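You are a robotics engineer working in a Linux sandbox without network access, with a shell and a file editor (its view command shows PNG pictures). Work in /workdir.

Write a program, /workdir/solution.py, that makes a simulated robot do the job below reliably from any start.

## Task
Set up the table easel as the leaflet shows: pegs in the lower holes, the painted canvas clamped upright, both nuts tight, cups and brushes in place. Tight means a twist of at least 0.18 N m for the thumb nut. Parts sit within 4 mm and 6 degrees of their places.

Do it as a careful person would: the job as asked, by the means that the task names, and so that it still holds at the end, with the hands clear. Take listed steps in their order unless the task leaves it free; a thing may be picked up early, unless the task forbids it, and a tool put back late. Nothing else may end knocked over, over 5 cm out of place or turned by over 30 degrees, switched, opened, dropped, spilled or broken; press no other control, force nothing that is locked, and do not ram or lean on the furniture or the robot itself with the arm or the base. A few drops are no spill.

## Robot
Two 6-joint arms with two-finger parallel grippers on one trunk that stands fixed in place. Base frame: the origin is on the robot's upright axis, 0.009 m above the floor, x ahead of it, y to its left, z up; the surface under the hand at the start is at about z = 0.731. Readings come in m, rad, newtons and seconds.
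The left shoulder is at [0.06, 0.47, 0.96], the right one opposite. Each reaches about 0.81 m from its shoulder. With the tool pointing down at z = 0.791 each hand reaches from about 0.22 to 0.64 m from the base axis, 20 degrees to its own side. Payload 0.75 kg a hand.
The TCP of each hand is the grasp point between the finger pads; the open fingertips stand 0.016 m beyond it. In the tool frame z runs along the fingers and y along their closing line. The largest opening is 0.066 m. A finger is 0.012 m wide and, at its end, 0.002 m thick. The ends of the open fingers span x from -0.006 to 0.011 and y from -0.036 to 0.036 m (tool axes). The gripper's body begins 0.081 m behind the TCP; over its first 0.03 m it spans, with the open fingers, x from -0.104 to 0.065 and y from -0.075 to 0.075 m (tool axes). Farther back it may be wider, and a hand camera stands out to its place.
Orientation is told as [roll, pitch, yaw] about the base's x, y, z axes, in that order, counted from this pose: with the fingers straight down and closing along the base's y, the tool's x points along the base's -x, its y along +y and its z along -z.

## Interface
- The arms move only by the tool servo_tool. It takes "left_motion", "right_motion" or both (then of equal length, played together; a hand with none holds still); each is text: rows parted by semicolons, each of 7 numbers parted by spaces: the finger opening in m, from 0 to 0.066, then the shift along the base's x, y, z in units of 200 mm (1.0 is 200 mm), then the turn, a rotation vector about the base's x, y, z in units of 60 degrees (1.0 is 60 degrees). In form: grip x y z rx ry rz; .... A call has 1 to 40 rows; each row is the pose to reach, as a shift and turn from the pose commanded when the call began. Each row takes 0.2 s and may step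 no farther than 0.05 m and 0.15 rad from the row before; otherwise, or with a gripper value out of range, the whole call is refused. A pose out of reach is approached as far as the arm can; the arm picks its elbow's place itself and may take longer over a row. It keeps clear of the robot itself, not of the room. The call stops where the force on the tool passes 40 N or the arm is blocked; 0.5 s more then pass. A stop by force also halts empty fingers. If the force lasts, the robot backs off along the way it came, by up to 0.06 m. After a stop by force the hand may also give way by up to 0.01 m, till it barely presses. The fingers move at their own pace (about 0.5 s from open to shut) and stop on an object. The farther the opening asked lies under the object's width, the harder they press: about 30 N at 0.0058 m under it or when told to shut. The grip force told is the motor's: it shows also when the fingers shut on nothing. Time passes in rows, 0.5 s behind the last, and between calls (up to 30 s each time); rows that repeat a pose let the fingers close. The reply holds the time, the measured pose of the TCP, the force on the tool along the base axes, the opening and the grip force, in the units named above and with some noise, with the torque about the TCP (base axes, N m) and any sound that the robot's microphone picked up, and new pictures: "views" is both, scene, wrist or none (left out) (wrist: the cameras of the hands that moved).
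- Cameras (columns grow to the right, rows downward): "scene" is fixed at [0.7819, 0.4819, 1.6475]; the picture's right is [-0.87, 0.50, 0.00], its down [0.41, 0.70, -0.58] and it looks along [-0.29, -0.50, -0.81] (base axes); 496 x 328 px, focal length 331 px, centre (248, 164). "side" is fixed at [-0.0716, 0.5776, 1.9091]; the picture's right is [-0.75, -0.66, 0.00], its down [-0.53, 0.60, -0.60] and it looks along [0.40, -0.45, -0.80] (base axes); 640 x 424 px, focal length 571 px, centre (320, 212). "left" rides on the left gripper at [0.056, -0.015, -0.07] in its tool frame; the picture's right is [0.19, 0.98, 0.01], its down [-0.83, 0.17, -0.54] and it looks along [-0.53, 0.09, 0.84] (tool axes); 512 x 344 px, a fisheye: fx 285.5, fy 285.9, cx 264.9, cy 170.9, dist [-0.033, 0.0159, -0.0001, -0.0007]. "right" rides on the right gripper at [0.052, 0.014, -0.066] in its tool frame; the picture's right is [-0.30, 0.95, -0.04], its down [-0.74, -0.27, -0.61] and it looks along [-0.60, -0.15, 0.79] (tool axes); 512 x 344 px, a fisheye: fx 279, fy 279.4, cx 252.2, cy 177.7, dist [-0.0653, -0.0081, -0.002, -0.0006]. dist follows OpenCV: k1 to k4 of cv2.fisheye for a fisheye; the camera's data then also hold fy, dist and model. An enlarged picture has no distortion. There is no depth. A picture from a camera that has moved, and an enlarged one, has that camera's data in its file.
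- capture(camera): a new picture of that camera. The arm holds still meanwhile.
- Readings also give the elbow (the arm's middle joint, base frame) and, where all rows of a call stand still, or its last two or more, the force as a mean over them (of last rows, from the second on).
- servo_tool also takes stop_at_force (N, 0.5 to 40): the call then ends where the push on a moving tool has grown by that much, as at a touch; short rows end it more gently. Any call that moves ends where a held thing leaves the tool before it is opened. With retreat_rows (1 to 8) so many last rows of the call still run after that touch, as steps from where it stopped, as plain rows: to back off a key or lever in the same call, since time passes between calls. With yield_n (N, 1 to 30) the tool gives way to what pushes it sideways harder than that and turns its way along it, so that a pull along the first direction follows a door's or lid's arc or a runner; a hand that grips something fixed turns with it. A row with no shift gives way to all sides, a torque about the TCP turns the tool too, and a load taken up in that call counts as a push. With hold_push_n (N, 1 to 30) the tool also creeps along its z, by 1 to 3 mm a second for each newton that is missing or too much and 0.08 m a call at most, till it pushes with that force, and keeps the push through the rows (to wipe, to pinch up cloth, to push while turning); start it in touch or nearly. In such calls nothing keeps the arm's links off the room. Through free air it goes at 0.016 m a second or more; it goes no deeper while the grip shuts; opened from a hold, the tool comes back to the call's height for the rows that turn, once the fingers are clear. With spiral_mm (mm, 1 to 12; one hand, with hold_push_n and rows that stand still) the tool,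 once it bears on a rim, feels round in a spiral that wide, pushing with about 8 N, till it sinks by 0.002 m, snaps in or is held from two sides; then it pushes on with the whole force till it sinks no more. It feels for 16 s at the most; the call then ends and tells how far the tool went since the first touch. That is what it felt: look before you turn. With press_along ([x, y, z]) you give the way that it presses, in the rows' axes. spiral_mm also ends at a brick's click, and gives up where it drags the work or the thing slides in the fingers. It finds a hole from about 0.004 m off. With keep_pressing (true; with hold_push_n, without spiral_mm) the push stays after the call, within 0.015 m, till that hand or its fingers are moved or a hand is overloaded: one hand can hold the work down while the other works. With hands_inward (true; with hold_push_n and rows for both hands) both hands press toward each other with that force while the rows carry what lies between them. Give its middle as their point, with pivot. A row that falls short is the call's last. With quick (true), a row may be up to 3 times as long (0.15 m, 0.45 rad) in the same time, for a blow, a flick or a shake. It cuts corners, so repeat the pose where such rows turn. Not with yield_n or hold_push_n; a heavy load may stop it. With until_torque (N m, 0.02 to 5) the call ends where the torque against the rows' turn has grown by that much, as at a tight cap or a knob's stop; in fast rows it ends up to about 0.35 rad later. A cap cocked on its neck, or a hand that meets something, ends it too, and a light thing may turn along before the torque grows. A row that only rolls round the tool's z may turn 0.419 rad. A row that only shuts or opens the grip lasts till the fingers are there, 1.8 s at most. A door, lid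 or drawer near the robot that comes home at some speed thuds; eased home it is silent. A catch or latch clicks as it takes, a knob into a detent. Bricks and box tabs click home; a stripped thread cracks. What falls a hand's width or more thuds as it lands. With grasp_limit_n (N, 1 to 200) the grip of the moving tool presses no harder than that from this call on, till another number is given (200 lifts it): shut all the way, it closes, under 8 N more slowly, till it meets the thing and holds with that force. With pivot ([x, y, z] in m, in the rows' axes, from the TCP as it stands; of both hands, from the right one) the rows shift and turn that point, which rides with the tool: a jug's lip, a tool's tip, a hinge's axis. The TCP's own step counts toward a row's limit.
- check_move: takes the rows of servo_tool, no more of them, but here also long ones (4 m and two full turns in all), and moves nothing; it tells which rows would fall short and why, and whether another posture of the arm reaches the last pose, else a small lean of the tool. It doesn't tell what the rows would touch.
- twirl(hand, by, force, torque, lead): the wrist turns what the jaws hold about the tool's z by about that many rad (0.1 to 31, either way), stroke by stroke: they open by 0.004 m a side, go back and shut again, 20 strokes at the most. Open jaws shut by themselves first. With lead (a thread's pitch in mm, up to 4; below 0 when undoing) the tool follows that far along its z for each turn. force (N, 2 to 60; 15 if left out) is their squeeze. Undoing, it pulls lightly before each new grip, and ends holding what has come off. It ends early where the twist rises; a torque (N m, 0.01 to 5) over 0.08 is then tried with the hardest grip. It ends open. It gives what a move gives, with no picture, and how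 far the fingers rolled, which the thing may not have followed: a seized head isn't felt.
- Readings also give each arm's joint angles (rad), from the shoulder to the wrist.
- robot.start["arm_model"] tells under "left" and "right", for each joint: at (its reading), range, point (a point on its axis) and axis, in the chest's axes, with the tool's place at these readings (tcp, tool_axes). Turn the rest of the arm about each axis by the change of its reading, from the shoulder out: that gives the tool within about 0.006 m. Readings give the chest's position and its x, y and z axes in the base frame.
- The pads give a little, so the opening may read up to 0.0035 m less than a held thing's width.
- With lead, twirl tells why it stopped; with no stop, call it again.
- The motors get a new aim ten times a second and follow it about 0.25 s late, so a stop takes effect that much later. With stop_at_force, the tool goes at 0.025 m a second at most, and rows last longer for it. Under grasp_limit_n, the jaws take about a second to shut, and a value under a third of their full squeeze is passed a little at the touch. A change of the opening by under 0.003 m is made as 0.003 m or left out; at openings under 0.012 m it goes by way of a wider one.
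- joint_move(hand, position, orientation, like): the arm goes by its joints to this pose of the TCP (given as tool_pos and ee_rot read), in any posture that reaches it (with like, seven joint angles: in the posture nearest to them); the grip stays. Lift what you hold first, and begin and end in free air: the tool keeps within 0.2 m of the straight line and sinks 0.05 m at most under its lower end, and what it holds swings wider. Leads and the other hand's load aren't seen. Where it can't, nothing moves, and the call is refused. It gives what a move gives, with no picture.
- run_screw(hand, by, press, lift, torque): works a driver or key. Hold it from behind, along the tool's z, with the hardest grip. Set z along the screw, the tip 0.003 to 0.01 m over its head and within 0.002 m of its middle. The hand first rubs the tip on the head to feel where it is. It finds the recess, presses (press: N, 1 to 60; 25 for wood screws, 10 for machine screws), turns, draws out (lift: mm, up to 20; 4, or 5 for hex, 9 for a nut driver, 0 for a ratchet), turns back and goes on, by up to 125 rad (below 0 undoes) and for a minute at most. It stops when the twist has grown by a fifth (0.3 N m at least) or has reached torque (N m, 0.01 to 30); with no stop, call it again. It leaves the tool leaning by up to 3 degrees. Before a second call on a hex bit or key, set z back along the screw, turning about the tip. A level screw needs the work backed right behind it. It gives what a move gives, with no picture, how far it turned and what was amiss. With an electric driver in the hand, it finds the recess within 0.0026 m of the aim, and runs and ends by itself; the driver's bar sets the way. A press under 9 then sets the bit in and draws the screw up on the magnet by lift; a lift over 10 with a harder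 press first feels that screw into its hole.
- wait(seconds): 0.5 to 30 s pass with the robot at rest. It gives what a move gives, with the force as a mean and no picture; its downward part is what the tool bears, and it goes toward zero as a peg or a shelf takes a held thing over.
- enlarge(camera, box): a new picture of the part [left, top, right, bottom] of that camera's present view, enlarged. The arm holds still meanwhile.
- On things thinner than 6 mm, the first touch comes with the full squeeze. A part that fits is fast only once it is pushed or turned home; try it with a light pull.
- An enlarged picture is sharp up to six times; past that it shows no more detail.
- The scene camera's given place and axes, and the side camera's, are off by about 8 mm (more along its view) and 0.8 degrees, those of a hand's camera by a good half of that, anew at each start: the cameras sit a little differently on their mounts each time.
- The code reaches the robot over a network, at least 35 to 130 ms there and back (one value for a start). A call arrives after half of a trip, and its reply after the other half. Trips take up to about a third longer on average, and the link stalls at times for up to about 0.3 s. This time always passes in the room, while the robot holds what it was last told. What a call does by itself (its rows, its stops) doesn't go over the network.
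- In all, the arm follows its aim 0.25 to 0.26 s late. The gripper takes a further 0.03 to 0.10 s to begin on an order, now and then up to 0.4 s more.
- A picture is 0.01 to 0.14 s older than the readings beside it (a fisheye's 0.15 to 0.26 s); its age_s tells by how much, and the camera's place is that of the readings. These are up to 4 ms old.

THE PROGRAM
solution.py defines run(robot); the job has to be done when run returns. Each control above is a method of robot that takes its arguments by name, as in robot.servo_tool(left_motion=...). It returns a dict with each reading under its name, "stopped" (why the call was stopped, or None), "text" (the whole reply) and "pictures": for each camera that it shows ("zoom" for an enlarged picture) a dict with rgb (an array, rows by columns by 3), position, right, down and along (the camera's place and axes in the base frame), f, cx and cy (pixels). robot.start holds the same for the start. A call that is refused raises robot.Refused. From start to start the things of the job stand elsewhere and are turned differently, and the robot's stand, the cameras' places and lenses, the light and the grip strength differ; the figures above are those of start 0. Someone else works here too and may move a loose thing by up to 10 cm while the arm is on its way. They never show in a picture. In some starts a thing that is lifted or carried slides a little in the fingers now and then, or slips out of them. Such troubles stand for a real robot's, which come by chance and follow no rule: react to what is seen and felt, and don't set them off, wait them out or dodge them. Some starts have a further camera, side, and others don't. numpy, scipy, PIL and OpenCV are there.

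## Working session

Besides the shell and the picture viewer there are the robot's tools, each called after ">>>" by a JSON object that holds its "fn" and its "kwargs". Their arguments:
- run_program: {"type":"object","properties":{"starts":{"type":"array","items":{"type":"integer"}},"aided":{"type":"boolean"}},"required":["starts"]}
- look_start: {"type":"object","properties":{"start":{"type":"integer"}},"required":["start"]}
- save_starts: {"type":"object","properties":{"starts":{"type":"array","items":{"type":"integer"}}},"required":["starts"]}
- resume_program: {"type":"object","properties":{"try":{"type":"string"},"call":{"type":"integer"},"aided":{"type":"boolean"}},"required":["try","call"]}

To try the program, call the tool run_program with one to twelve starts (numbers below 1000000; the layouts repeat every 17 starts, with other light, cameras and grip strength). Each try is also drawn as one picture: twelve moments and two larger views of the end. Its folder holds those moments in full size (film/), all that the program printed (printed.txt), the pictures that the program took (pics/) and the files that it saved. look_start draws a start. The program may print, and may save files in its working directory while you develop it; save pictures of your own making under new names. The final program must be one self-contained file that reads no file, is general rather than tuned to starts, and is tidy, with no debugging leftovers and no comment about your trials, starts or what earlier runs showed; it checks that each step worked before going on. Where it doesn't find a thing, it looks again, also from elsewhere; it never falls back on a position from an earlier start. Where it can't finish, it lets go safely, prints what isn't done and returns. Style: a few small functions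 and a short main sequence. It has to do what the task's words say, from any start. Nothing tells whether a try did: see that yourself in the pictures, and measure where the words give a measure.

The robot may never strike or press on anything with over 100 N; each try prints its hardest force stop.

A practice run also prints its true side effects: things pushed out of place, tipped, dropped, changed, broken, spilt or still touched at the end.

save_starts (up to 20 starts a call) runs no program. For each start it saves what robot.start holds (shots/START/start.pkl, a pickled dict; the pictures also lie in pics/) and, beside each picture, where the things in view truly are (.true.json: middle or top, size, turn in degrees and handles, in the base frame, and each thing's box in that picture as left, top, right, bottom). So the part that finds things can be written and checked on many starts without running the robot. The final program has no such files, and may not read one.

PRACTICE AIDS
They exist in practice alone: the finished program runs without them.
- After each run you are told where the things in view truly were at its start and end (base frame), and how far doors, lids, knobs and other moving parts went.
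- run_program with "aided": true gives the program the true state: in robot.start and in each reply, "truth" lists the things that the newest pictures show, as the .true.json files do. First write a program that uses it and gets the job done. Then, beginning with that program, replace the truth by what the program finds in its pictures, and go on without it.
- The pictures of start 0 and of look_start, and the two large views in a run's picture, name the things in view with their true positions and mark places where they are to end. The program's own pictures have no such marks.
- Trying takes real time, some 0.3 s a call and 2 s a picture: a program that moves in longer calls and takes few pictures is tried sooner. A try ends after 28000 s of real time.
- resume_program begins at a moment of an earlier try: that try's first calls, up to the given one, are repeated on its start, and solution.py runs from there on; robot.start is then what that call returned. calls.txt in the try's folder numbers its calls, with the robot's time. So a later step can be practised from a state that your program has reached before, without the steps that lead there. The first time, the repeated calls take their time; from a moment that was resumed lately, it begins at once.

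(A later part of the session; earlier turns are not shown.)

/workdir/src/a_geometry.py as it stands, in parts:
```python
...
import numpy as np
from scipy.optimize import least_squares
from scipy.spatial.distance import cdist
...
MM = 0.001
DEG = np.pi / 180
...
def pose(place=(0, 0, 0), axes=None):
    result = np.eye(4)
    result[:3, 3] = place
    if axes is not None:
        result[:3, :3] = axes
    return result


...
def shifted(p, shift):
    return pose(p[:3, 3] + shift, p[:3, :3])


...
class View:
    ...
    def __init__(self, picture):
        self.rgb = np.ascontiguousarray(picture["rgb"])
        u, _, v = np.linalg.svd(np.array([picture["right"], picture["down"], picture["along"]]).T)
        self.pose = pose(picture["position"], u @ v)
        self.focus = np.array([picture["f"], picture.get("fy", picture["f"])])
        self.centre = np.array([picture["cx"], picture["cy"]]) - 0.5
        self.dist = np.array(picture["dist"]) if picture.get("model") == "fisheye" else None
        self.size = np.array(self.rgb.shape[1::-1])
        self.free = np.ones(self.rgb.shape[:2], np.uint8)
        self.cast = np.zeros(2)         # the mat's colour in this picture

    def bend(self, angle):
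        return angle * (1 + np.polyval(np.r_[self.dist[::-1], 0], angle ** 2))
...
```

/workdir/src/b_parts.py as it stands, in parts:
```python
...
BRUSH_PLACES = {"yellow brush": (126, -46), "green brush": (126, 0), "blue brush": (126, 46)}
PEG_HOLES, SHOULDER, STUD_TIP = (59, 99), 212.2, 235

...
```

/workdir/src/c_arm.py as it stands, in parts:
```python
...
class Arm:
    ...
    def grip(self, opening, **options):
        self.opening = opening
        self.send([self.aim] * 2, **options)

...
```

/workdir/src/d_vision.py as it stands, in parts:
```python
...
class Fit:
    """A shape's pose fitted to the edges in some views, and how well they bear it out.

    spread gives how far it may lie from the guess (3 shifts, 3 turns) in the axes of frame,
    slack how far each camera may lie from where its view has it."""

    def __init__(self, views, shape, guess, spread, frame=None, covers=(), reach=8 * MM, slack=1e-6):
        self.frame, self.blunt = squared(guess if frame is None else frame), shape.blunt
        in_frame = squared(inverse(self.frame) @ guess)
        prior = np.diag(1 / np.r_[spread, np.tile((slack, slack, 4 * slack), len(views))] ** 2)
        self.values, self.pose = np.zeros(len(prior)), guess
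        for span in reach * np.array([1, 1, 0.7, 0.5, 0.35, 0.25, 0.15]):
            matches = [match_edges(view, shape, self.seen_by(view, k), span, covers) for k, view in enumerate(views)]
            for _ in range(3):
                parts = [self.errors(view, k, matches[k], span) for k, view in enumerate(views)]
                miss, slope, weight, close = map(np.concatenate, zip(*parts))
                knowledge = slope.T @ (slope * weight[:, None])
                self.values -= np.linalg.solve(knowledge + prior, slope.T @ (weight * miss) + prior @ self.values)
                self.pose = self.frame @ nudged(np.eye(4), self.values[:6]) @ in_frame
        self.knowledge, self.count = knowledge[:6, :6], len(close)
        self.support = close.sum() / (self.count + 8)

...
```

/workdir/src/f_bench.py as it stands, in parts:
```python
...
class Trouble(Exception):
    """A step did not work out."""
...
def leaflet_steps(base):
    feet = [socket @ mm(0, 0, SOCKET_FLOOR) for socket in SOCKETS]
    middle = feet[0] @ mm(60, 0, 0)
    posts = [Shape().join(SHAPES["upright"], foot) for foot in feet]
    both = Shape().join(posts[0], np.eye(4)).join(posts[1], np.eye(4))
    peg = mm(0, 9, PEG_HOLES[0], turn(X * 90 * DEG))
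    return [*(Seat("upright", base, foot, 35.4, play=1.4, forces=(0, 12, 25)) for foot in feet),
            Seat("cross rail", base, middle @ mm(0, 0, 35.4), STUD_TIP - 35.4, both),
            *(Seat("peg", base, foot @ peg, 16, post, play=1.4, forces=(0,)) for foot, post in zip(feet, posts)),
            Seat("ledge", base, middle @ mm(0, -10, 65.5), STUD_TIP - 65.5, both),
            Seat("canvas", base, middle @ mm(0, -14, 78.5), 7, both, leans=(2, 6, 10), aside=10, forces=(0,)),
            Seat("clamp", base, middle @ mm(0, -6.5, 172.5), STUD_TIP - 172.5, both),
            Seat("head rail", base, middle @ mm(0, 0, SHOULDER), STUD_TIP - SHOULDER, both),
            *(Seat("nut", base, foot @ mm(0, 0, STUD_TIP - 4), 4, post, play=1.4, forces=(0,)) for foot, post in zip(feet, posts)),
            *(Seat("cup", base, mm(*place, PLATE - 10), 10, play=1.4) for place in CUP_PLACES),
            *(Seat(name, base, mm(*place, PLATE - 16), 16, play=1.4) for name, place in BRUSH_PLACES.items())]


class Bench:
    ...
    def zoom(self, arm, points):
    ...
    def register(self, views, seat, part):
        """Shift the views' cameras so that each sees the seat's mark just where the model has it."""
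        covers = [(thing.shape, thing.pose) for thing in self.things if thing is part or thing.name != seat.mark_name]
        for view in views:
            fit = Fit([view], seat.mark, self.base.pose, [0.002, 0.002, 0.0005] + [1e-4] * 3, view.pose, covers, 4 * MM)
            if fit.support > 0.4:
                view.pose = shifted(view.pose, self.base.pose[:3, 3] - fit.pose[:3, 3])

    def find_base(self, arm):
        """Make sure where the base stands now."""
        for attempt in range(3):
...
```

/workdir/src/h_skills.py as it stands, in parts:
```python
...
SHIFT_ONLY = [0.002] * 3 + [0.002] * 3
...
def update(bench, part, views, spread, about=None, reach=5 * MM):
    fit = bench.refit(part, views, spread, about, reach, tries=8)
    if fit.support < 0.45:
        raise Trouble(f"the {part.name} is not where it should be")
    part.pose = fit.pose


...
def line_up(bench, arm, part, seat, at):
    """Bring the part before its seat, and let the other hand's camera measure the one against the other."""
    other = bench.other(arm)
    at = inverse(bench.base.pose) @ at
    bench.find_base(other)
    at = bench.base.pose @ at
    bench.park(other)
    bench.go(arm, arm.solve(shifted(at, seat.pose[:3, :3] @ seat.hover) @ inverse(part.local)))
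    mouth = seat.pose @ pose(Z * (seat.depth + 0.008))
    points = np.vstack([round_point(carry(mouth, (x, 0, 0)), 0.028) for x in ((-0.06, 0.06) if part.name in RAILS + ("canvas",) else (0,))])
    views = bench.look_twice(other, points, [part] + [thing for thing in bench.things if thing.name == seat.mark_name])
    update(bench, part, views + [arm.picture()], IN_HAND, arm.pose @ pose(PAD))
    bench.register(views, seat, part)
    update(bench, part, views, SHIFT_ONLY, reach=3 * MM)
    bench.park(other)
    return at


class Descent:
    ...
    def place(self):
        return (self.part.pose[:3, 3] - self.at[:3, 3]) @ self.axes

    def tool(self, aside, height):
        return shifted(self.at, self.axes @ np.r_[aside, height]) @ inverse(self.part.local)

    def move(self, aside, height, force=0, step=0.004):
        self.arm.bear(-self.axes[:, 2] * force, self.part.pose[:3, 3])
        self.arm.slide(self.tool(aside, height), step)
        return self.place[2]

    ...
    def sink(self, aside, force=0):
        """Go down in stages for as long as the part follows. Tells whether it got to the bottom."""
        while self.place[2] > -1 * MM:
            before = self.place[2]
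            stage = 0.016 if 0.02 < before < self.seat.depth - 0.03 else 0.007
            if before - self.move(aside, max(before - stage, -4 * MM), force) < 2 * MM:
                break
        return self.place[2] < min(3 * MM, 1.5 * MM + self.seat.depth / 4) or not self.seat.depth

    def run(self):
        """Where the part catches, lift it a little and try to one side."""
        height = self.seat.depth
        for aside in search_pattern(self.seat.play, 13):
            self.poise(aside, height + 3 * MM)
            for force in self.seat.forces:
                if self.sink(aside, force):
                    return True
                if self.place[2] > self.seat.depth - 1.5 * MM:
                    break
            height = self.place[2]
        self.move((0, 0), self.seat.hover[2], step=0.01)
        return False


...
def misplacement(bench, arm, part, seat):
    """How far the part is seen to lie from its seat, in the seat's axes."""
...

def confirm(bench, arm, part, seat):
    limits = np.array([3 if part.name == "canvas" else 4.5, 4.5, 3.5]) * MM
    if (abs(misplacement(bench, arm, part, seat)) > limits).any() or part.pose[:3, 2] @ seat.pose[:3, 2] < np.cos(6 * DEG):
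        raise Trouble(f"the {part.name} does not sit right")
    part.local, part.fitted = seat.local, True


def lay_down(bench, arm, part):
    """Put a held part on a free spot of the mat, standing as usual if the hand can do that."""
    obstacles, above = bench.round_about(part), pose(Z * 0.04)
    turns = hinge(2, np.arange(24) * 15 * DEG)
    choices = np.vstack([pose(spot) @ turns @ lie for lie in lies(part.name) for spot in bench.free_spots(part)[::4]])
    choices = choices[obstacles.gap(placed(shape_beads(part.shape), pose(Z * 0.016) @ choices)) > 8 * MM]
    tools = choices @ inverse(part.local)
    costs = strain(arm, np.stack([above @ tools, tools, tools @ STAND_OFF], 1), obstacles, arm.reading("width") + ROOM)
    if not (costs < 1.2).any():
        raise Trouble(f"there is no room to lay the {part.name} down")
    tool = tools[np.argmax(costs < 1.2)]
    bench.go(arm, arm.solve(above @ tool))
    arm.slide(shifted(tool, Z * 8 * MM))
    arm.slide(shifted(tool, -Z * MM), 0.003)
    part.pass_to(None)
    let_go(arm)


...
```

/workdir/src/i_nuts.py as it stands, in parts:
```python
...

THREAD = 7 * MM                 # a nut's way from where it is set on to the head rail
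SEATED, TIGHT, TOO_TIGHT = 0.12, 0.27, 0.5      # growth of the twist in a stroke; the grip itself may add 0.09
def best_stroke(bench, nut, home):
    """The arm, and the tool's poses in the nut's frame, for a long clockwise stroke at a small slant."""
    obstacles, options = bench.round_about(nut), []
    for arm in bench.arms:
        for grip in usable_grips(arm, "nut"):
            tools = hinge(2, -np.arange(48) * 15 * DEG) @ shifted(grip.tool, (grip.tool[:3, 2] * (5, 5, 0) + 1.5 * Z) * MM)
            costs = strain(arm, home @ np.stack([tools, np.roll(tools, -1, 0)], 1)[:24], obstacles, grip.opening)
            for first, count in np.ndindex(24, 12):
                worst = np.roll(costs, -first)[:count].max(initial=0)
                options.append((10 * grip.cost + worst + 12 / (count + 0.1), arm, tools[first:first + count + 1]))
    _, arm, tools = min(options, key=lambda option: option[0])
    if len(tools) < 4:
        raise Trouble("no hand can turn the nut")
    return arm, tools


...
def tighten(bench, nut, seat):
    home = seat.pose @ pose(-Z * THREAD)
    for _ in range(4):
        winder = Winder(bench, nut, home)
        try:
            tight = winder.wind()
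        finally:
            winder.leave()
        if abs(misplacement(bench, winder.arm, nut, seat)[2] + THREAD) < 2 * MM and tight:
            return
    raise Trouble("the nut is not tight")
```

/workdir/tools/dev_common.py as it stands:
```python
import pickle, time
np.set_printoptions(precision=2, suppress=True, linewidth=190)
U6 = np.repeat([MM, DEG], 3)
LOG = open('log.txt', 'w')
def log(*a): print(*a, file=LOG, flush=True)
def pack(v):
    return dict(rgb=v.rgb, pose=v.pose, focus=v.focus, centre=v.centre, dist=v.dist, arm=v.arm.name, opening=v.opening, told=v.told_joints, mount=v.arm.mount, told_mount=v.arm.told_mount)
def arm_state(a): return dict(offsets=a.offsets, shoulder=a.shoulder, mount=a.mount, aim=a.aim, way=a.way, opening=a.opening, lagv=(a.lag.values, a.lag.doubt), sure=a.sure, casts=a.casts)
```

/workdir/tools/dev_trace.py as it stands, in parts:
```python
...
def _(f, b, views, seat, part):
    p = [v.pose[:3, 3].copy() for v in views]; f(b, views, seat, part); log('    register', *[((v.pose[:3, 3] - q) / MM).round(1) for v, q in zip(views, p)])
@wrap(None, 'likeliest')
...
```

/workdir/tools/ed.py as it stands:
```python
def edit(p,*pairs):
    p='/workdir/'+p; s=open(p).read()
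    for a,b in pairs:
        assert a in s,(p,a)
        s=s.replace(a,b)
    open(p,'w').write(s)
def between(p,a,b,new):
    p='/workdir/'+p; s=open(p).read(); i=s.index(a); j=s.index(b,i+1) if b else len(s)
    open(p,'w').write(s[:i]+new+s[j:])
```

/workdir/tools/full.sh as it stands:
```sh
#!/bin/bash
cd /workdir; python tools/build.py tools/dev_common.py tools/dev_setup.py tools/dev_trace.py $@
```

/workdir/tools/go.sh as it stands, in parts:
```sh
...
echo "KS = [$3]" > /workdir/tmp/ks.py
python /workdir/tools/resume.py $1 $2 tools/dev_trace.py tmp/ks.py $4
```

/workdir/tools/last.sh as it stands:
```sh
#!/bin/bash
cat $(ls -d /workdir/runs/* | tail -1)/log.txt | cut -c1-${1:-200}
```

```bash
cd /workdir; tools/last.sh 170 | grep -v "register\|check_hold\| locate \| take "
```

```text
STATE n9 call 763 time 1230.3
    0 __init__ nut moved [ 2.3  0.2  0.1 -0.3  0.3 -0.3] sup 0.85 82
    stroke 1 right 120 (120.0, 6) 0.12  120 [ 0.  -0.9 -2.7] T 0.09 F [ 3. -6. -0.] 0.026 [779 t1257 cpu3]
    stroke 7 right 120 (120.0, 6) 0.12  120 [-0.2 -0.2 -0.8] T 0.08 F [ 3. -4. -2.] 0.026 [803 t1335 cpu3]
    stroke 13 right 120 (120.0, 6) 0.12  120 [ 1.4 -0.8 -1.6] T 0.1 F [ 3. -5. -4.] 0.0255 [827 t1414 cpu3]
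    stroke 19 right 120 (120.0, 6) 0.12 STOP 19 [-1.2 -1.2 -0.5] T -0.03 F [ 1. -4. -5.] 0.0255 [851 t1494 cpu4]
    stroke 20 right 120 (78.0, 2) 0.12 STOP 47 [ 0.4 -1.8 -0.5] T 0.07 F [-1.  0.  2.] 0.0255 [856 t1501 cpu4]
    stroke 21 right 120 (78.0, 2) 0.5  76 [-0.2 -1.5 -0.8] T 0.32 F [ 2. -4. -1.] 0.026 [861 t1511 cpu4]
    stroke 22 right 120 (78.0, 2) 0.5  76 [-0.4 -1.3  0.8] T 0.37 F [ 2. -4. -0.] 0.0258 [865 t1521 cpu4]
    stroke 23 right 120 (78.0, 2) 0.27 STOP 44 [-0.3 -1.9  1.5] T 0.1 F [-1.  3.  5.] 0.0258 [869 t1526 cpu4]
    1 misplacement nut moved [-0.5 -0.4 -5.2  1.2  0.4  4.9] sup 0.89 166
  MISPLACED nut [ 0.7  2.5 -4.7] tilt 0.4
    1 __init__ nut moved [-0.   0.4 -0.8  0.4  0.2  4.1] sup 0.85 83
    stroke 1 right 120 (120.0, 6) 0.12 STOP 6 [-0.5 -1.8 -1.3] T -0.1 F [ 2. -4. -3.] 0.0255 [889 t1555 cpu6]
    stroke 2 right 120 (78.0, 2) 0.12 STOP 43 [ 0.8 -2.3 -0.1] T -0.0 F [ 2. -4. -1.] 0.0258 [894 t1562 cpu6]
    stroke 3 right 120 (78.0, 2) 0.5  76 [-0.1  1.5  0.4] T 0.41 F [ 4. -2. -1.] 0.0255 [899 t1572 cpu6]
    stroke 4 right 120 (78.0, 2) 0.5  76 [ 0.2  0.7 -0.2] T 0.42 F [ 3. -3. -1.] 0.0255 [903 t1582 cpu6]
    stroke 5 right 120 (78.0, 2) 0.27 STOP 44 [0.2 0.3 1.2] T 0.09 F [ 2. -2. -1.] 0.0255 [907 t1588 cpu6]
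    2 misplacement nut moved [ 4.4  0.  -0.7  0.1  0.  -2.8] sup 0.85 166
  MISPLACED nut [ 1.7  7.  -5.4] tilt 0.7
STATE s10 call 916 time 1599.5
STEP 10 nut [916 t1600 cpu7]
  plan [923 t1613 cpu8] nut 0.68 right pad [ 0.  0. 10.] z [ 0.31  0.   -0.95] y [0. 1. 0.] seat
  plan [934 t1629 cpu8] nut 0.24 right pad [ 0.  0. 11.] z [ 0.31 -0.   -0.95] y [ 0.  1. -0.] seat
    2 find_base base moved [ 3.9 -1.2  0.   0.  -0.  -1.2] sup 0.84 400
    3 line_up nut moved [ 0.6  0.1 -0.5  0.3 -0.5 -0. ] sup 0.73 136
    4 line_up nut moved [-0.9  0.7 -0.7 -0.  -0.   0. ] sup 0.76 81
    sink [0. 0.] 0 [-0.5 -0.1  5.8] -> [-0.8  1.4  3.3] [1.3 0.6 0.2] F [-0. -1. 11.] w 25.5 27.8 [958 t1672 cpu9]
    sink [1.4 0. ] 0 [1.2 0.2 5.6] -> [0.4 1.3 3.5] [1.  0.4 0.3] F [-0. -1.  7.] w 25.5 27.9 [963 t1677 cpu9]
    sink [-1.4  0. ] 0 [-1.8  0.1  6. ] -> [-1.7 -1.1 -1.1] [-0.2 -0.   0.1] F [-1.  4. -2.] w 25.5 28.3 [969 t1682 cpu9]
    5 misplacement nut moved [ 3.5  0.9 -0.4 -0.6  0.2 -2.8] sup 0.78 166
  MISPLACED nut [-1.6  2.5 -0.9] tilt 0.6
STATE n10 call 978 time 1695.7
    5 __init__ nut moved [ 2.4  2.2 -0.3 -0.3  0.5 -0.5] sup 0.84 78
    stroke 1 right 165 (165.0, 6) 0.12  165 [ 0.8  0.7 -2.1] T -0.0 F [ 1. -7. -1.] 0.0252 [989 t1719 cpu11]
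    stroke 7 right 165 (165.0, 6) 0.12  164 [ 0.7  1.  -0.9] T -0.01 F [ 1. -7. -1.] 0.0252 [1013 t1806 cpu12]
    stroke 13 right 165 (165.0, 6) 0.12  164 [ 0.3  0.2 -0.7] T 0.06 F [ 1. -2.  0.] 0.0255 [1037 t1896 cpu12]
    stroke 14 right 165 (165.0, 6) 0.12 STOP 21 [ 0.3 -1.2 -0. ] T -0.16 F [ 0. -5. -1.] 0.0258 [1041 t1905 cpu12]
    stroke 15 right 165 (100.5, 2) 0.12 STOP 66 [-0.   0.2 -1.1] T -0.1 F [-1.  1.  2.] 0.0255 [1046 t1912 cpu12]
    stroke 16 right 165 (100.5, 2) 0.5  100 [ 0.5 -1.7 -1.2] T 0.1 F [ 1. -1. -0.] 0.0258 [1051 t1922 cpu12]
    stroke 17 right 165 (100.5, 2) 0.5  100 [-1.1  4.3  0.4] T 0.19 F [ 2. -1. 10.] 0.0252 [1055 t1932 cpu12]
    stroke 18 right 165 (100.5, 2) 0.27 STOP 85 [-1.3  0.2  1.1] T -0.08 F [-2.  5.  9.] 0.0255 [1059 t1941 cpu12]
    6 misplacement nut moved [ 2.3 -2.  -5.7  1.5  0.3  8.1] sup 0.84 166
  MISPLACED nut [ 1.2  5.5 -5.1] tilt 0.4
STATE s11 call 1068 time 1953.5
STEP 11 cup [1068 t1954 cpu13]
  plan [1074 t1962 cpu13] cup 0.58 right pad [ 1.  0. 24.] z [ 0.21  0.   -0.98] y [-0. -1. -0.] seat
  plan [1084 t1973 cpu13] cup 0.34 right pad [ 1. -0. 22.] z [ 0.21 -0.   -0.98] y [ 0. -1.  0.] seat
    6 find_base base moved [ 5.1 -0.1  0.  -0.   0.   0.7] sup 0.85 385
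    7 line_up cup moved [-0.4  0.3 -0.1  0.1  0.2 -0. ] sup 0.93 132
    8 line_up cup moved [ 1.6 -0.7 -0.9 -0.   0.  -0. ] sup 0.9 84
    sink [0. 0.] 0 [ 0.1 -0.2 12.8] -> [-0.5  0.4 -2.3] [0.  0.1 0. ] F [-1.  1.  2.] w 33.9 13.9 [1108 t2009 cpu14]
    9 misplacement cup moved [-0.5 -0.8 -0.3 -0.2  0.4  0.2] sup 0.9 94
  MISPLACED cup [ 0.1 -0.3 -2.6] tilt 0.4
STATE s12 call 1118 time 2022.8
STEP 12 cup [1118 t2023 cpu15]
  plan [1125 t2035 cpu16] cup 1.16 right pad [ 1.  0. 24.] z [ 0.41  0.   -0.91] y [-0. -1. -0.] seat
  plan [1135 t2047 cpu16] cup 0.84 right pad [ 2. -0. 25.] z [ 0.42 -0.   -0.91] y [ 0. -1.  0.] seat
    9 find_base base moved [-0.8 -1.6  0.  -0.   0.   0. ] sup 0.94 354
    10 line_up cup moved [-0.5  0.4 -0.2 -1.2 -1.3  0. ] sup 0.9 134
    11 line_up cup moved [ 0.4 -1.2  0.9  0.   0.   0. ] sup 0.73 85
    sink [0. 0.] 0 [-0.4  0.  13.4] -> [-6.  -1.2  1.7] [0.5 0.1 0.4] F [ 6. -8.  8.] w 32.8 14.0 [1164 t2100 cpu18]
    12 misplacement cup moved [-0.6  0.6  0.2 -1.6 -0.8  0.1] sup 0.87 73
  MISPLACED cup [-6.7 -1.6  2. ] tilt 1.9
  TROUBLE [1173 t2109 cpu18] ('the cup does not sit right',) ['_run_module_as_main', '_run_code', '<module>', 'install', 'confirm']
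  plan [1180 t2119 cpu19] cup 0.89 left pad [ 1.  0. 24.] z [ 0.41  0.   -0.91] y [-0. -1. -0.] seat
  plan [1197 t2140 cpu19] cup 0.38 left pad [ 2. -0. 26.] z [ 0.4  -0.   -0.92] y [ 0. -1.  0.] seat
    12 find_base base moved [ 0.5  1.4 -0.   0.  -0.  -0. ] sup 0.91 369
    13 line_up cup moved [ 0.1  0.5 -1.2  1.1  0.4  0. ] sup 0.77 138
    14 line_up cup moved [ 1.5 -1.4 -0.9  0.   0.  -0. ] sup 0.87 81
    sink [0. 0.] 0 [-0.5 -0.9 12.9] -> [ 2.9  0.9 -0.6] [ 0.3 -0.7 -0. ] F [-0. -0.  2.] w 33.3 13.3 [1233 t2186 cpu21]
    15 misplacement cup moved [-1.2  2.9 -2.5  0.7  0.3  0.4] sup 0.9 107
  MISPLACED cup [-0.2  0.6 -3.1] tilt 0.3
STATE s13 call 1242 time 2198.5
STEP 13 yellow brush [1242 t2198 cpu21]
  plan [1250 t2213 cpu22] yellow brush 0.75 right pad [-3.  0. 32.] z [-0.74  0.   -0.67] y [0. 1. 0.] seat
  plan [1266 t2231 cpu22] yellow brush 0.3 right pad [-3.  0. 32.] z [-0.74 -0.   -0.67] y [-0.  1. -0.] seat
    16 find_base base moved [ 0.1  0.3 -0.  -0.   0.   0. ] sup 0.85 318
    17 line_up yellow brush moved [ 0.1 -0.1  0.4 -0.  -0.  -0. ] sup 0.9 99
    18 line_up yellow brush moved [ 0.8  0.2 -0.3 -0.  -0.   0. ] sup 0.86 62
    sink [0. 0.] 0 [ 0.1 -0.6 19.1] -> [ 0.7  4.4 16.6] [ 1.  -0.3 -0. ] F [ 2. -6. 15.] w 10.4 28.3 [1289 t2278 cpu24]
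    sink [1.4 0. ] 0 [ 1.4 -0.5 19.7] -> [ 1.2  4.5 16.4] [ 1.2 -0.  -0. ] F [ 1. -8. 17.] w 10.4 28.2 [1294 t2283 cpu24]
    sink [-1.4  0. ] 0 [-0.9  0.2 19.8] -> [-1.   2.4  2.4] [ 0.9 -0.3 -0.2] F [  1. -16.  22.] w 10.4 27.9 [1303 t2291 cpu24]
    19 misplacement yellow brush moved [-1.9 -1.6 -0.2  0.2  0.7  0. ] sup 0.94 177
  MISPLACED yellow brush [-0.1  0.2  2.2] tilt 0.2
STATE s14 call 1312 time 2303.3
STEP 14 green brush [1312 t2303 cpu25]
  plan [1318 t2312 cpu26] green brush 0.93 right pad [ 2.  0. 61.] z [ 0.41  0.   -0.91] y [-0. -1. -0.] seat
  plan [1335 t2331 cpu26] green brush 0.27 right pad [ 2.  0. 61.] z [ 0.41  0.   -0.91] y [-0. -1. -0.] seat
    20 find_base base moved [ 0.7 -0.1  0.  -0.   0.   0. ] sup 0.8 264
    21 line_up green brush moved [ 0.3 -1.   0.2 -0.1 -0.1 -0. ] sup 0.9 106
    22 line_up green brush moved [ 1.9 -0.9 -0.2 -0.  -0.  -0. ] sup 0.91 104
    sink [0. 0.] 0 [-0.3  0.5 19.4] -> [-0.3  2.  15.7] [ 0.2  0.2 -0.6] F [ 1. -1. 14.] w 10.4 28.2 [1363 t2379 cpu27]
    sink [1.4 0. ] 0 [ 1.2 -0.2 18.9] -> [-0.4  2.  15.3] [ 0.4  0.4 -0.5] F [ 2. -1. 16.] w 10.9 28.0 [1378 t2391 cpu27]
    sink [-1.4  0. ] 0 [-1.2  0.2 18.6] -> [-1.5  0.9  1.3] [-0.1  0.1 -0.7] F [ 1. -4. 12.] w 10.6 27.4 [1389 t2401 cpu28]
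    23 misplacement green brush moved [ 0.  -1.9  0.5 -0.2 -0.  -0.2] sup 0.88 121
  MISPLACED green brush [0.3 0.3 1.8] tilt 0.2
STATE s15 call 1398 time 2413.6
STEP 15 blue brush [1398 t2414 cpu28]
  plan [1404 t2421 cpu29] blue brush 0.85 right pad [ 3.  0. 32.] z [ 0.74  0.   -0.67] y [-0. -1. -0.] seat
  plan [1415 t2436 cpu29] blue brush 0.41 right pad [ 4.  0. 33.] z [ 0.74 -0.   -0.67] y [-0. -1.  0.] seat
    24 find_base base moved [-0.2 -0.1 -0.  -0.   0.   0. ] sup 0.89 311
    25 line_up blue brush moved [-0.2 -0.2 -1.4 -0.6 -0.2 -0. ] sup 0.9 91
    26 line_up blue brush moved [ 1.4 -0.7  0.8 -0.   0.  -0. ] sup 0.88 70
    sink [0. 0.] 0 [-0.3  0.5 19.4] -> [-0.   1.4 15. ] [-0.1  0.3 -0.3] F [ 2. -8. 11.] w 10.4 27.6 [1436 t2471 cpu30]
    sink [1.4 0. ] 0 [ 1.5  0.5 18.6] -> [ 1.3  2.6 15.2] [-0.   0.6 -0.7] F [ 1. -2. 10.] w 10.4 27.8 [1443 t2477 cpu30]
    sink [-1.4  0. ] 0 [-1.5  0.6 18.3] -> [-1.7  2.1 15.3] [ 0.2  0.5 -0.4] F [ 1. -7. 11.] w 10.4 28.2 [1450 t2483 cpu30]
    sink [-0.7  1.2] 0 [-0.9  0.7 18.7] -> [-0.2  1.5 14.8] [-0.2  0.3 -0.3] F [ 0. -9. 10.] w 10.4 28.3 [1455 t2488 cpu30]
    sink [ 0.7 -1.2] 0 [ 0.4 -1.4 17.8] -> [0.4 0.7 1.1] [ 0.1  0.3 -0.6] F [-1. -7. 10.] w 10.4 28.3 [1472 t2502 cpu30]
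    27 misplacement blue brush moved [-0.1  0.3  0.8 -0.3  0.1 -0.3] sup 0.91 165
  MISPLACED blue brush [0.1 0.7 1.9] tilt 0.2
STATE end call 1481 time 2514.5
```

View /workdir/runs/042_start8/film.png

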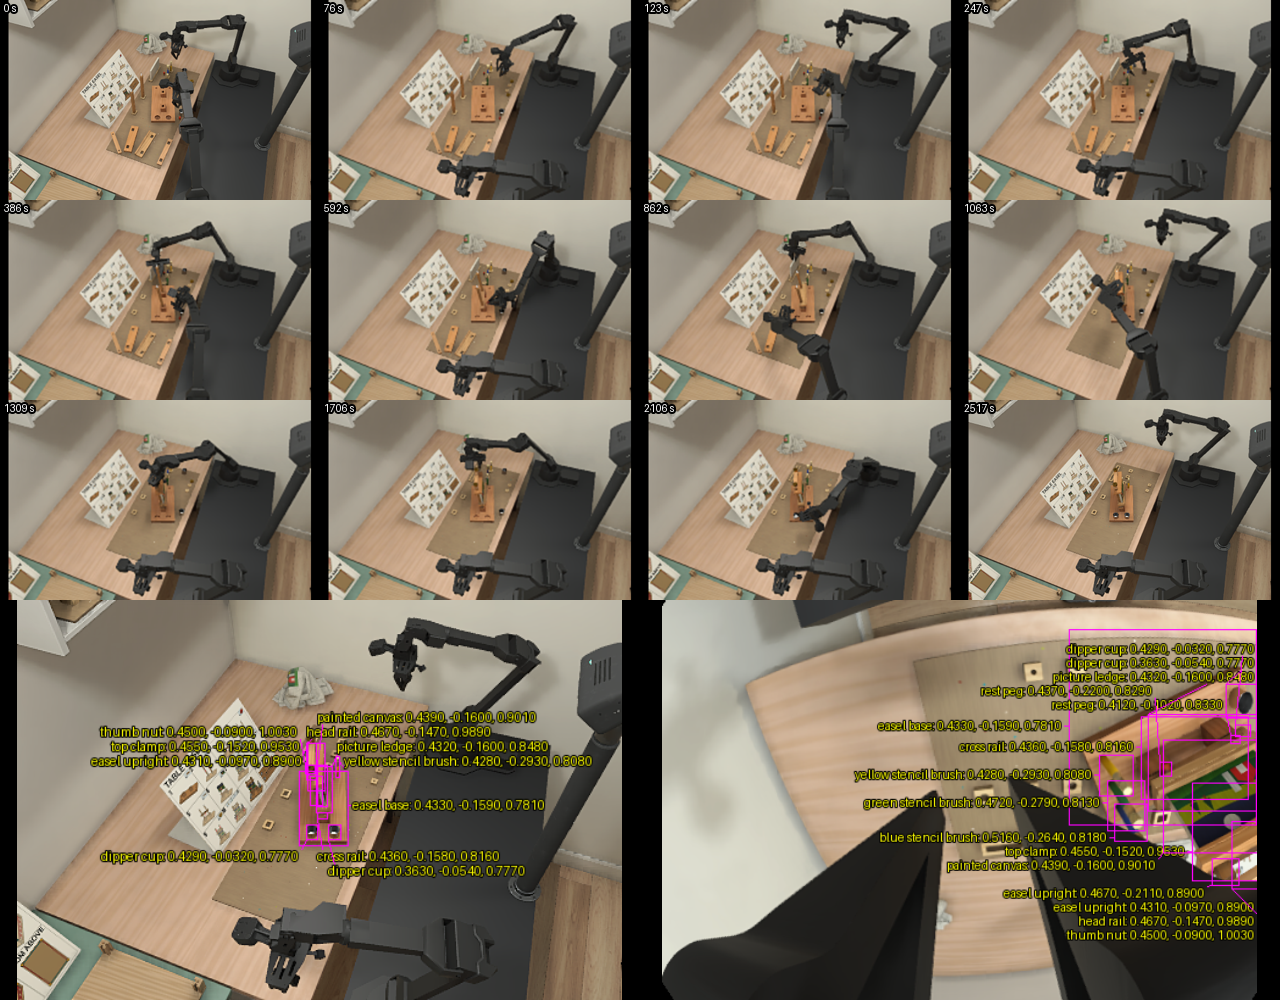

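```bash
cd /workdir && cat tools/stack.py; ls runs/042_start8/ | tr '\n' ' '; cat runs/042_start8/printed.txt; D=runs/042_start8; python tools/stack.py $D/v002* $D/v006* $D/v018* 
```

```text
# stack.py out.png width files... : vertical stack
import sys,cv2,numpy as np
W=int(sys.argv[1]); rows=[[]]; 
for f in sys.argv[2:]:
    im=cv2.imread(f); k=float(__import__('os').environ.get('K',1)); im=cv2.resize(im,None,fx=k,fy=k,interpolation=cv2.INTER_AREA)
    cv2.putText(im,f.split('/')[-1][:-4],(3,14),0,.5,(0,255,255),1)
    if sum(i.shape[1] for i in rows[-1])+im.shape[1]>W and rows[-1]: rows.append([])
    rows[-1].append(im[:,:W])
out=[]
for r in rows:
    h=max(i.shape[0] for i in r); x=np.hstack([np.pad(i,((0,h-i.shape[0]),(0,0),(0,0))) for i in r]); out.append(np.pad(x,((0,0),(0,W-x.shape[1]),(0,0))))
cv2.imwrite('/workdir/tmp/m.png',np.vstack(out))
calls.txt film film.png log.txt pics printed.txt solution.py state_end.pkl state_n10.pkl state_n9.pkl state_s10.pkl state_s11.pkl state_s12.pkl state_s13.pkl state_s14.pkl state_s15.pkl v001_misplacement_nut.jpg v002_misplacement_nut.jpg v003_line_up_nut.jpg v004_line_up_nut.jpg v005_misplacement_nut.jpg v006_misplacement_nut.jpg v007_line_up_cup.jpg v008_line_up_cup.jpg v009_misplacement_cup.jpg v010_line_up_cup.jpg v011_line_up_cup.jpg v012_misplacement_cup.jpg v013_line_up_cup.jpg v014_line_up_cup.jpg v015_misplacement_cup.jpg v016_check_hold_yellowbrush.jpg v017_line_up_yellowbrush.jpg v018_line_up_yellowbrush.jpg v019_misplacement_yellowbrush.jpg v020_check_hold_greenbrush.jpg v021_line_up_greenbrush.jpg v022_line_up_greenbrush.jpg v023_misplacement_greenbrush.jpg v024_check_hold_bluebrush.jpg v025_line_up_bluebrush.jpg v026_line_up_bluebrush.jpg v027_misplacement_bluebrush.jpg fitted 16 [1482 t2517 cpu31] MB 333Traceback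 (most recent call last):
  File "/workdir/tools/stack.py", line 3, in <module>
    W=int(sys.argv[1]); rows=[[]];
ValueError: invalid literal for int() with base 10: 'runs/042_start8/v002_misplacement_nut.jpg'
```

```bash
cd /workdir && D=runs/042_start8; K=0.8 python tools/stack.py 1420 $D/v011* $D/v012* $D/v015* $D/v018* $D/v022* $D/v026*
```

```text
(no output)
```

View /workdir/tmp/m.png

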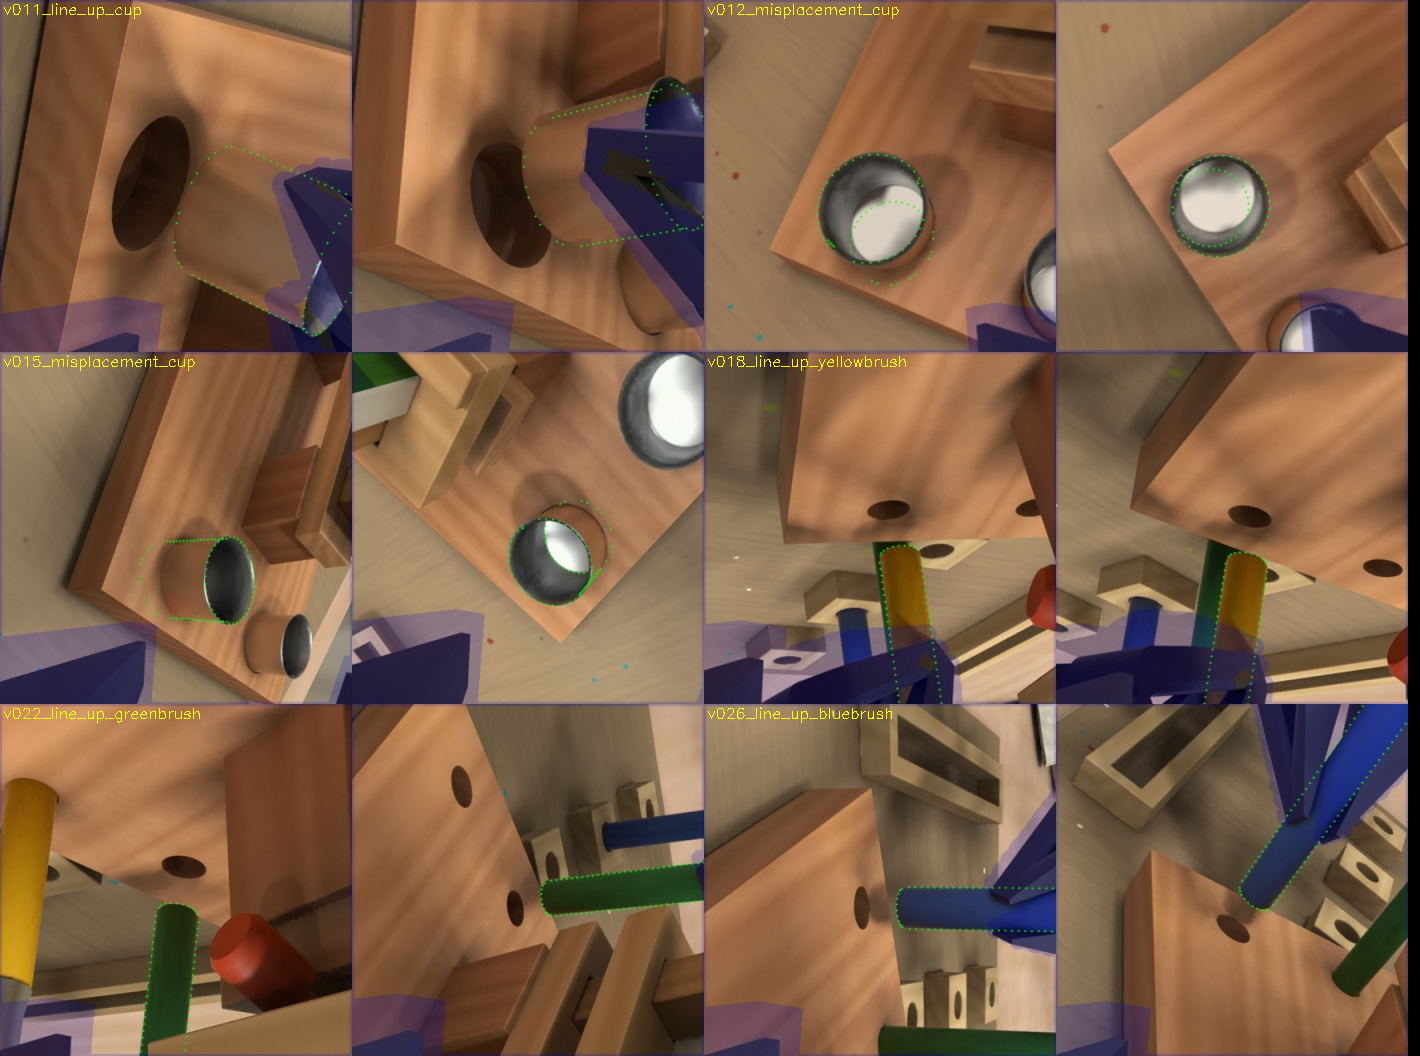

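```bash
cd /workdir && cat > tmp/e.py <<'E'
import sys; sys.path.insert(0,'tools')
from ed import *
edit('src/a_geometry.py',("from scipy.optimize","from scipy.linalg import block_diag\nfrom scipy.optimize"),
("        self.cast = np.zeros(2)         # the mat's colour in this picture\n","        self.cast = np.zeros(2)                             # the mat's colour in this picture\n        self.doubt = np.diag([0.25, 0.25, 4]) * MM ** 2     # of the camera's place, in its own axes\n"))
edit('src/d_vision.py',("""    spread gives how far it may lie from the guess (3 shifts, 3 turns) in the axes of frame,
    slack how far each camera may lie from where its view has it.\"\"\"""","""    spread gives how far it may lie from the guess (3 shifts, 3 turns) in the axes of frame.
    With a slack of 1 each camera may shift as far as its place is in doubt.\"\"\""""),
("prior = np.diag(1 / np.r_[spread, np.tile((slack, slack, 4 * slack), len(views))] ** 2)","prior = np.linalg.inv(block_diag(np.diag(spread) ** 2, *(slack * view.doubt for view in views)))"))
edit('src/f_bench.py',("""                view.pose = shifted(view.pose, self.base.pose[:3, 3] - fit.pose[:3, 3])
""","""                view.pose = shifted(view.pose, self.base.pose[:3, 3] - fit.pose[:3, 3])
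            trust = fit.knowledge[:3, :3] * (fit.support > 0.4) + np.eye(3) / (1.5 * MM) ** 2
            view.doubt = np.linalg.inv(trust) + np.eye(3) * (np.interp(fit.support, (0.4, 0.75), (1.2, 0.3)) * MM) ** 2
"""),
("PLATE - 10), 10","PLATE - CUP_DEPTH), CUP_DEPTH"),("PLATE - 16), 16","PLATE - BRUSH_DEPTH), BRUSH_DEPTH"))
edit('src/b_parts.py',("PEG_HOLES, SHOULDER","CUP_DEPTH, BRUSH_DEPTH = 13, 14\nPEG_HOLES, SHOULDER"))
edit('src/i_nuts.py',("THREAD = 7 * MM  ","THREAD = 5.5 * MM"),("+ 1.5 * Z) * MM)",") * MM)"),("(grip.tool[:3, 2] * (5, 5, 0) ) * MM","grip.tool[:3, 2] * (5, 5, 0) * MM"),("< 2 * MM and tight","< 2.5 * MM and tight"))
edit('src/h_skills.py',("""    bench.register(views, seat, part)
    update(bench, part, views, SHIFT_ONLY""","""    views.append(bench.zoom(arm, points))
    bench.register(views, seat, part)
    update(bench, part, views, SHIFT_ONLY"""),
("""            if before - self.move(aside, max(before - stage, -4 * MM), force) < 2 * MM:
                break
""","""            if before - self.move(aside, max(before - stage, -4 * MM), force) < 2 * MM or self.on_rim():
                break
"""),
("""                if self.place[2] > self.seat.depth - 1.5 * MM:
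""","""                if self.on_rim():
"""),
("""    def tool(self, aside, height):""","""    def on_rim(self):
        return self.place[2] > self.seat.depth - 1.5 * MM

    def tool(self, aside, height):"""))
between('src/h_skills.py','def confirm(','def lay_down(','''def confirm(bench, arm, part, seat):
    """See that the part is in its seat. If it seems not to be, the base may have shifted."""
    limits = np.array([3 if part.name == "canvas" else 4.5, 4.5, 3.5]) * MM
    for _ in range(2):
        if (abs(misplacement(bench, arm, part, seat)) < limits).all() and part.pose[:3, 2] @ seat.pose[:3, 2] > np.cos(6 * DEG):
            part.local, part.fitted = seat.local, True
            return
        seen = part.pose
        bench.find_base(arm)
        part.pose = seen
    raise Trouble(f"the {part.name} does not sit right")


''')
edit('tools/dev_trace.py',("((v.pose[:3, 3] - q) / MM).round(1) for v, q in zip(views, p)])","f'{((v.pose[:3, 3] - q) / MM).round(1)}~{(np.diag(v.doubt)[:2] ** .5 / MM).round(1)}' for v, q in zip(views, p)])"))
E
python tmp/e.py; grep -n "tools = hinge" src/i_nuts.py; grep -n "sink\|MISPL" runs/041_start8/log.txt | cut -c1-150 | head -30
```

```text
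14:            tools = hinge(2, -np.arange(48) * 15 * DEG) @ shifted(grip.tool, grip.tool[:3, 2] * (5, 5, 0) * MM)
30:    sink [0. 0.] 0 [ 0.   0.3 38.6] -> [-1.1  0.2  0.8] [-0.1  0.4 -0.3] F [ 0. -1.  7.] w 13.2 28.1 [164 t321 cpu77]
33:  MISPLACED upright [-0.1 -0.2  0.7] tilt 0.6
45:    sink [0. 0.] 0 [ 0.4  0.4 37.1] -> [-1.5  0.6  1.5] [-0.2  0.9 -0.7] F [ 1. -0. 10.] w 13.2 28.3 [218 t409 cpu79]
48:  MISPLACED upright [-2.4  0.5  1.5] tilt 1.1
60:    sink [0. 0.] 0 [  0.5  -0.8 202.4] -> [ 0.4  0.1 -0.3] [-0.3 -0.3 -0.1] F [-7. -1.  4.] w 26.9 28.0 [293 t514 cpu84]
63:  MISPLACED cross rail [0.8 0.4 0. ] tilt 0.2
75:    sink [0. 0.] 0 [-0.4 -0.2 19.3] -> [-1.2 -0.4 -0.8] [-0.2  0.2 -0.1] F [3. 4. 9.] w 12.6 27.4 [346 t596 cpu87]
78:  MISPLACED peg [-0.6  0.4  0.5] tilt 1.8
90:    sink [0. 0.] 0 [ 0.1 -0.2 19. ] -> [-0.5 -0.4 -2. ] [0.  0.  0.1] F [3. 3. 9.] w 12.6 28.0 [399 t679 cpu90]
93:  MISPLACED peg [-0.2 -0.3 -1.5] tilt 1.1
109:    sink [0. 0.] 0 [ -0.4   0.3 170.7] -> [-1.1 -0.3 -1.4] [ 0.2  0.2 -0.1] F [ 1. -4.  6.] w 47.3 27.9 [482 t821 cpu104]
112:  MISPLACED ledge [-1.3  0.2 -1.6] tilt 2.4
124:    sink [0. 0.] 0 [ 0.8 -0.4  8.5] -> [-0.2  0.7  0.5] [ 0.5 -0.1 -0.2] F [-3.  4.  4.] w 11.2 24.0 [529 t901 cpu110]
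127:  MISPLACED canvas [ 0.3  0.7 -0.2] tilt 0.3
139:    sink [0. 0.] 0 [-0.   1.  61.9] -> [-0.2  2.7 -0.3] [-0.  -0.4  0.2] F [-1. -0.  3.] w 44.2 27.8 [595 t985 cpu113]
142:  MISPLACED clamp [ 0.1  0.2 -0.4] tilt 1.4
154:    sink [0. 0.] 0 [-0.1  0.7 27.3] -> [ 2.3  1.1 -0.1] [-0.2 -0.6  0.4] F [ 3.  2. -1.] w 21.0 28.1 [646 t1057 cpu116]
157:  MISPLACED head rail [3.  2.1 0.6] tilt 0.2
168:    sink [0. 0.] 0 [ 0.1  1.  25.1] -> [-1.   1.  -0.7] [ 0.1  0.7 -0.3] F [1. 1. 7.] w 21.0 28.0 [700 t1141 cpu118]
171:  MISPLACED head rail [-0.8  2.   0.1] tilt 0.3
183:    sink [0. 0.] 0 [-0.3  0.4  5.3] -> [-0.4 -0.6 -1.4] [-0.   0.1 -0.1] F [-1.  4.  3.] w 26.0 28.6 [751 t1218 cpu121]
186:  MISPLACED nut [0.1 1.7 0. ] tilt 0.5
197:  MISPLACED nut [ 0.7  1.9 -0.6] tilt 0.2
207:  MISPLACED nut [-0.8  2.5 -1.1] tilt 0.7
218:  MISPLACED nut [-1.   2.9 -2.2] tilt 0.6
228:  MISPLACED nut [-1.   2.8 -2.8] tilt 0.7
```

```bash
cd /workdir && cat > tmp/e.py <<'E'
import sys; sys.path.insert(0,'tools')
from ed import *
edit('src/h_skills.py',("""            stage = 0.016 if 0.02 < before < self.seat.depth - 0.03 else 0.007
            if before - self.move(aside, max(before - stage, -4 * MM), force) < 2 * MM or self.on_rim():
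""","""            stage = 0.016 if 0.02 < before < self.seat.depth - 0.03 else 0.007
            height = np.clip(before - stage, -4 * MM, self.seat.depth - 4 * MM)
            if before - self.move(aside, height, force) < 2 * MM or self.on_rim():
"""))
E
python tmp/e.py; tools/full.sh; free -m
```

```text
2129 lines
               total        used        free      shared  buff/cache   available
Mem:            3984         355        3611          13         242        3629
Swap:              0           0           0
```

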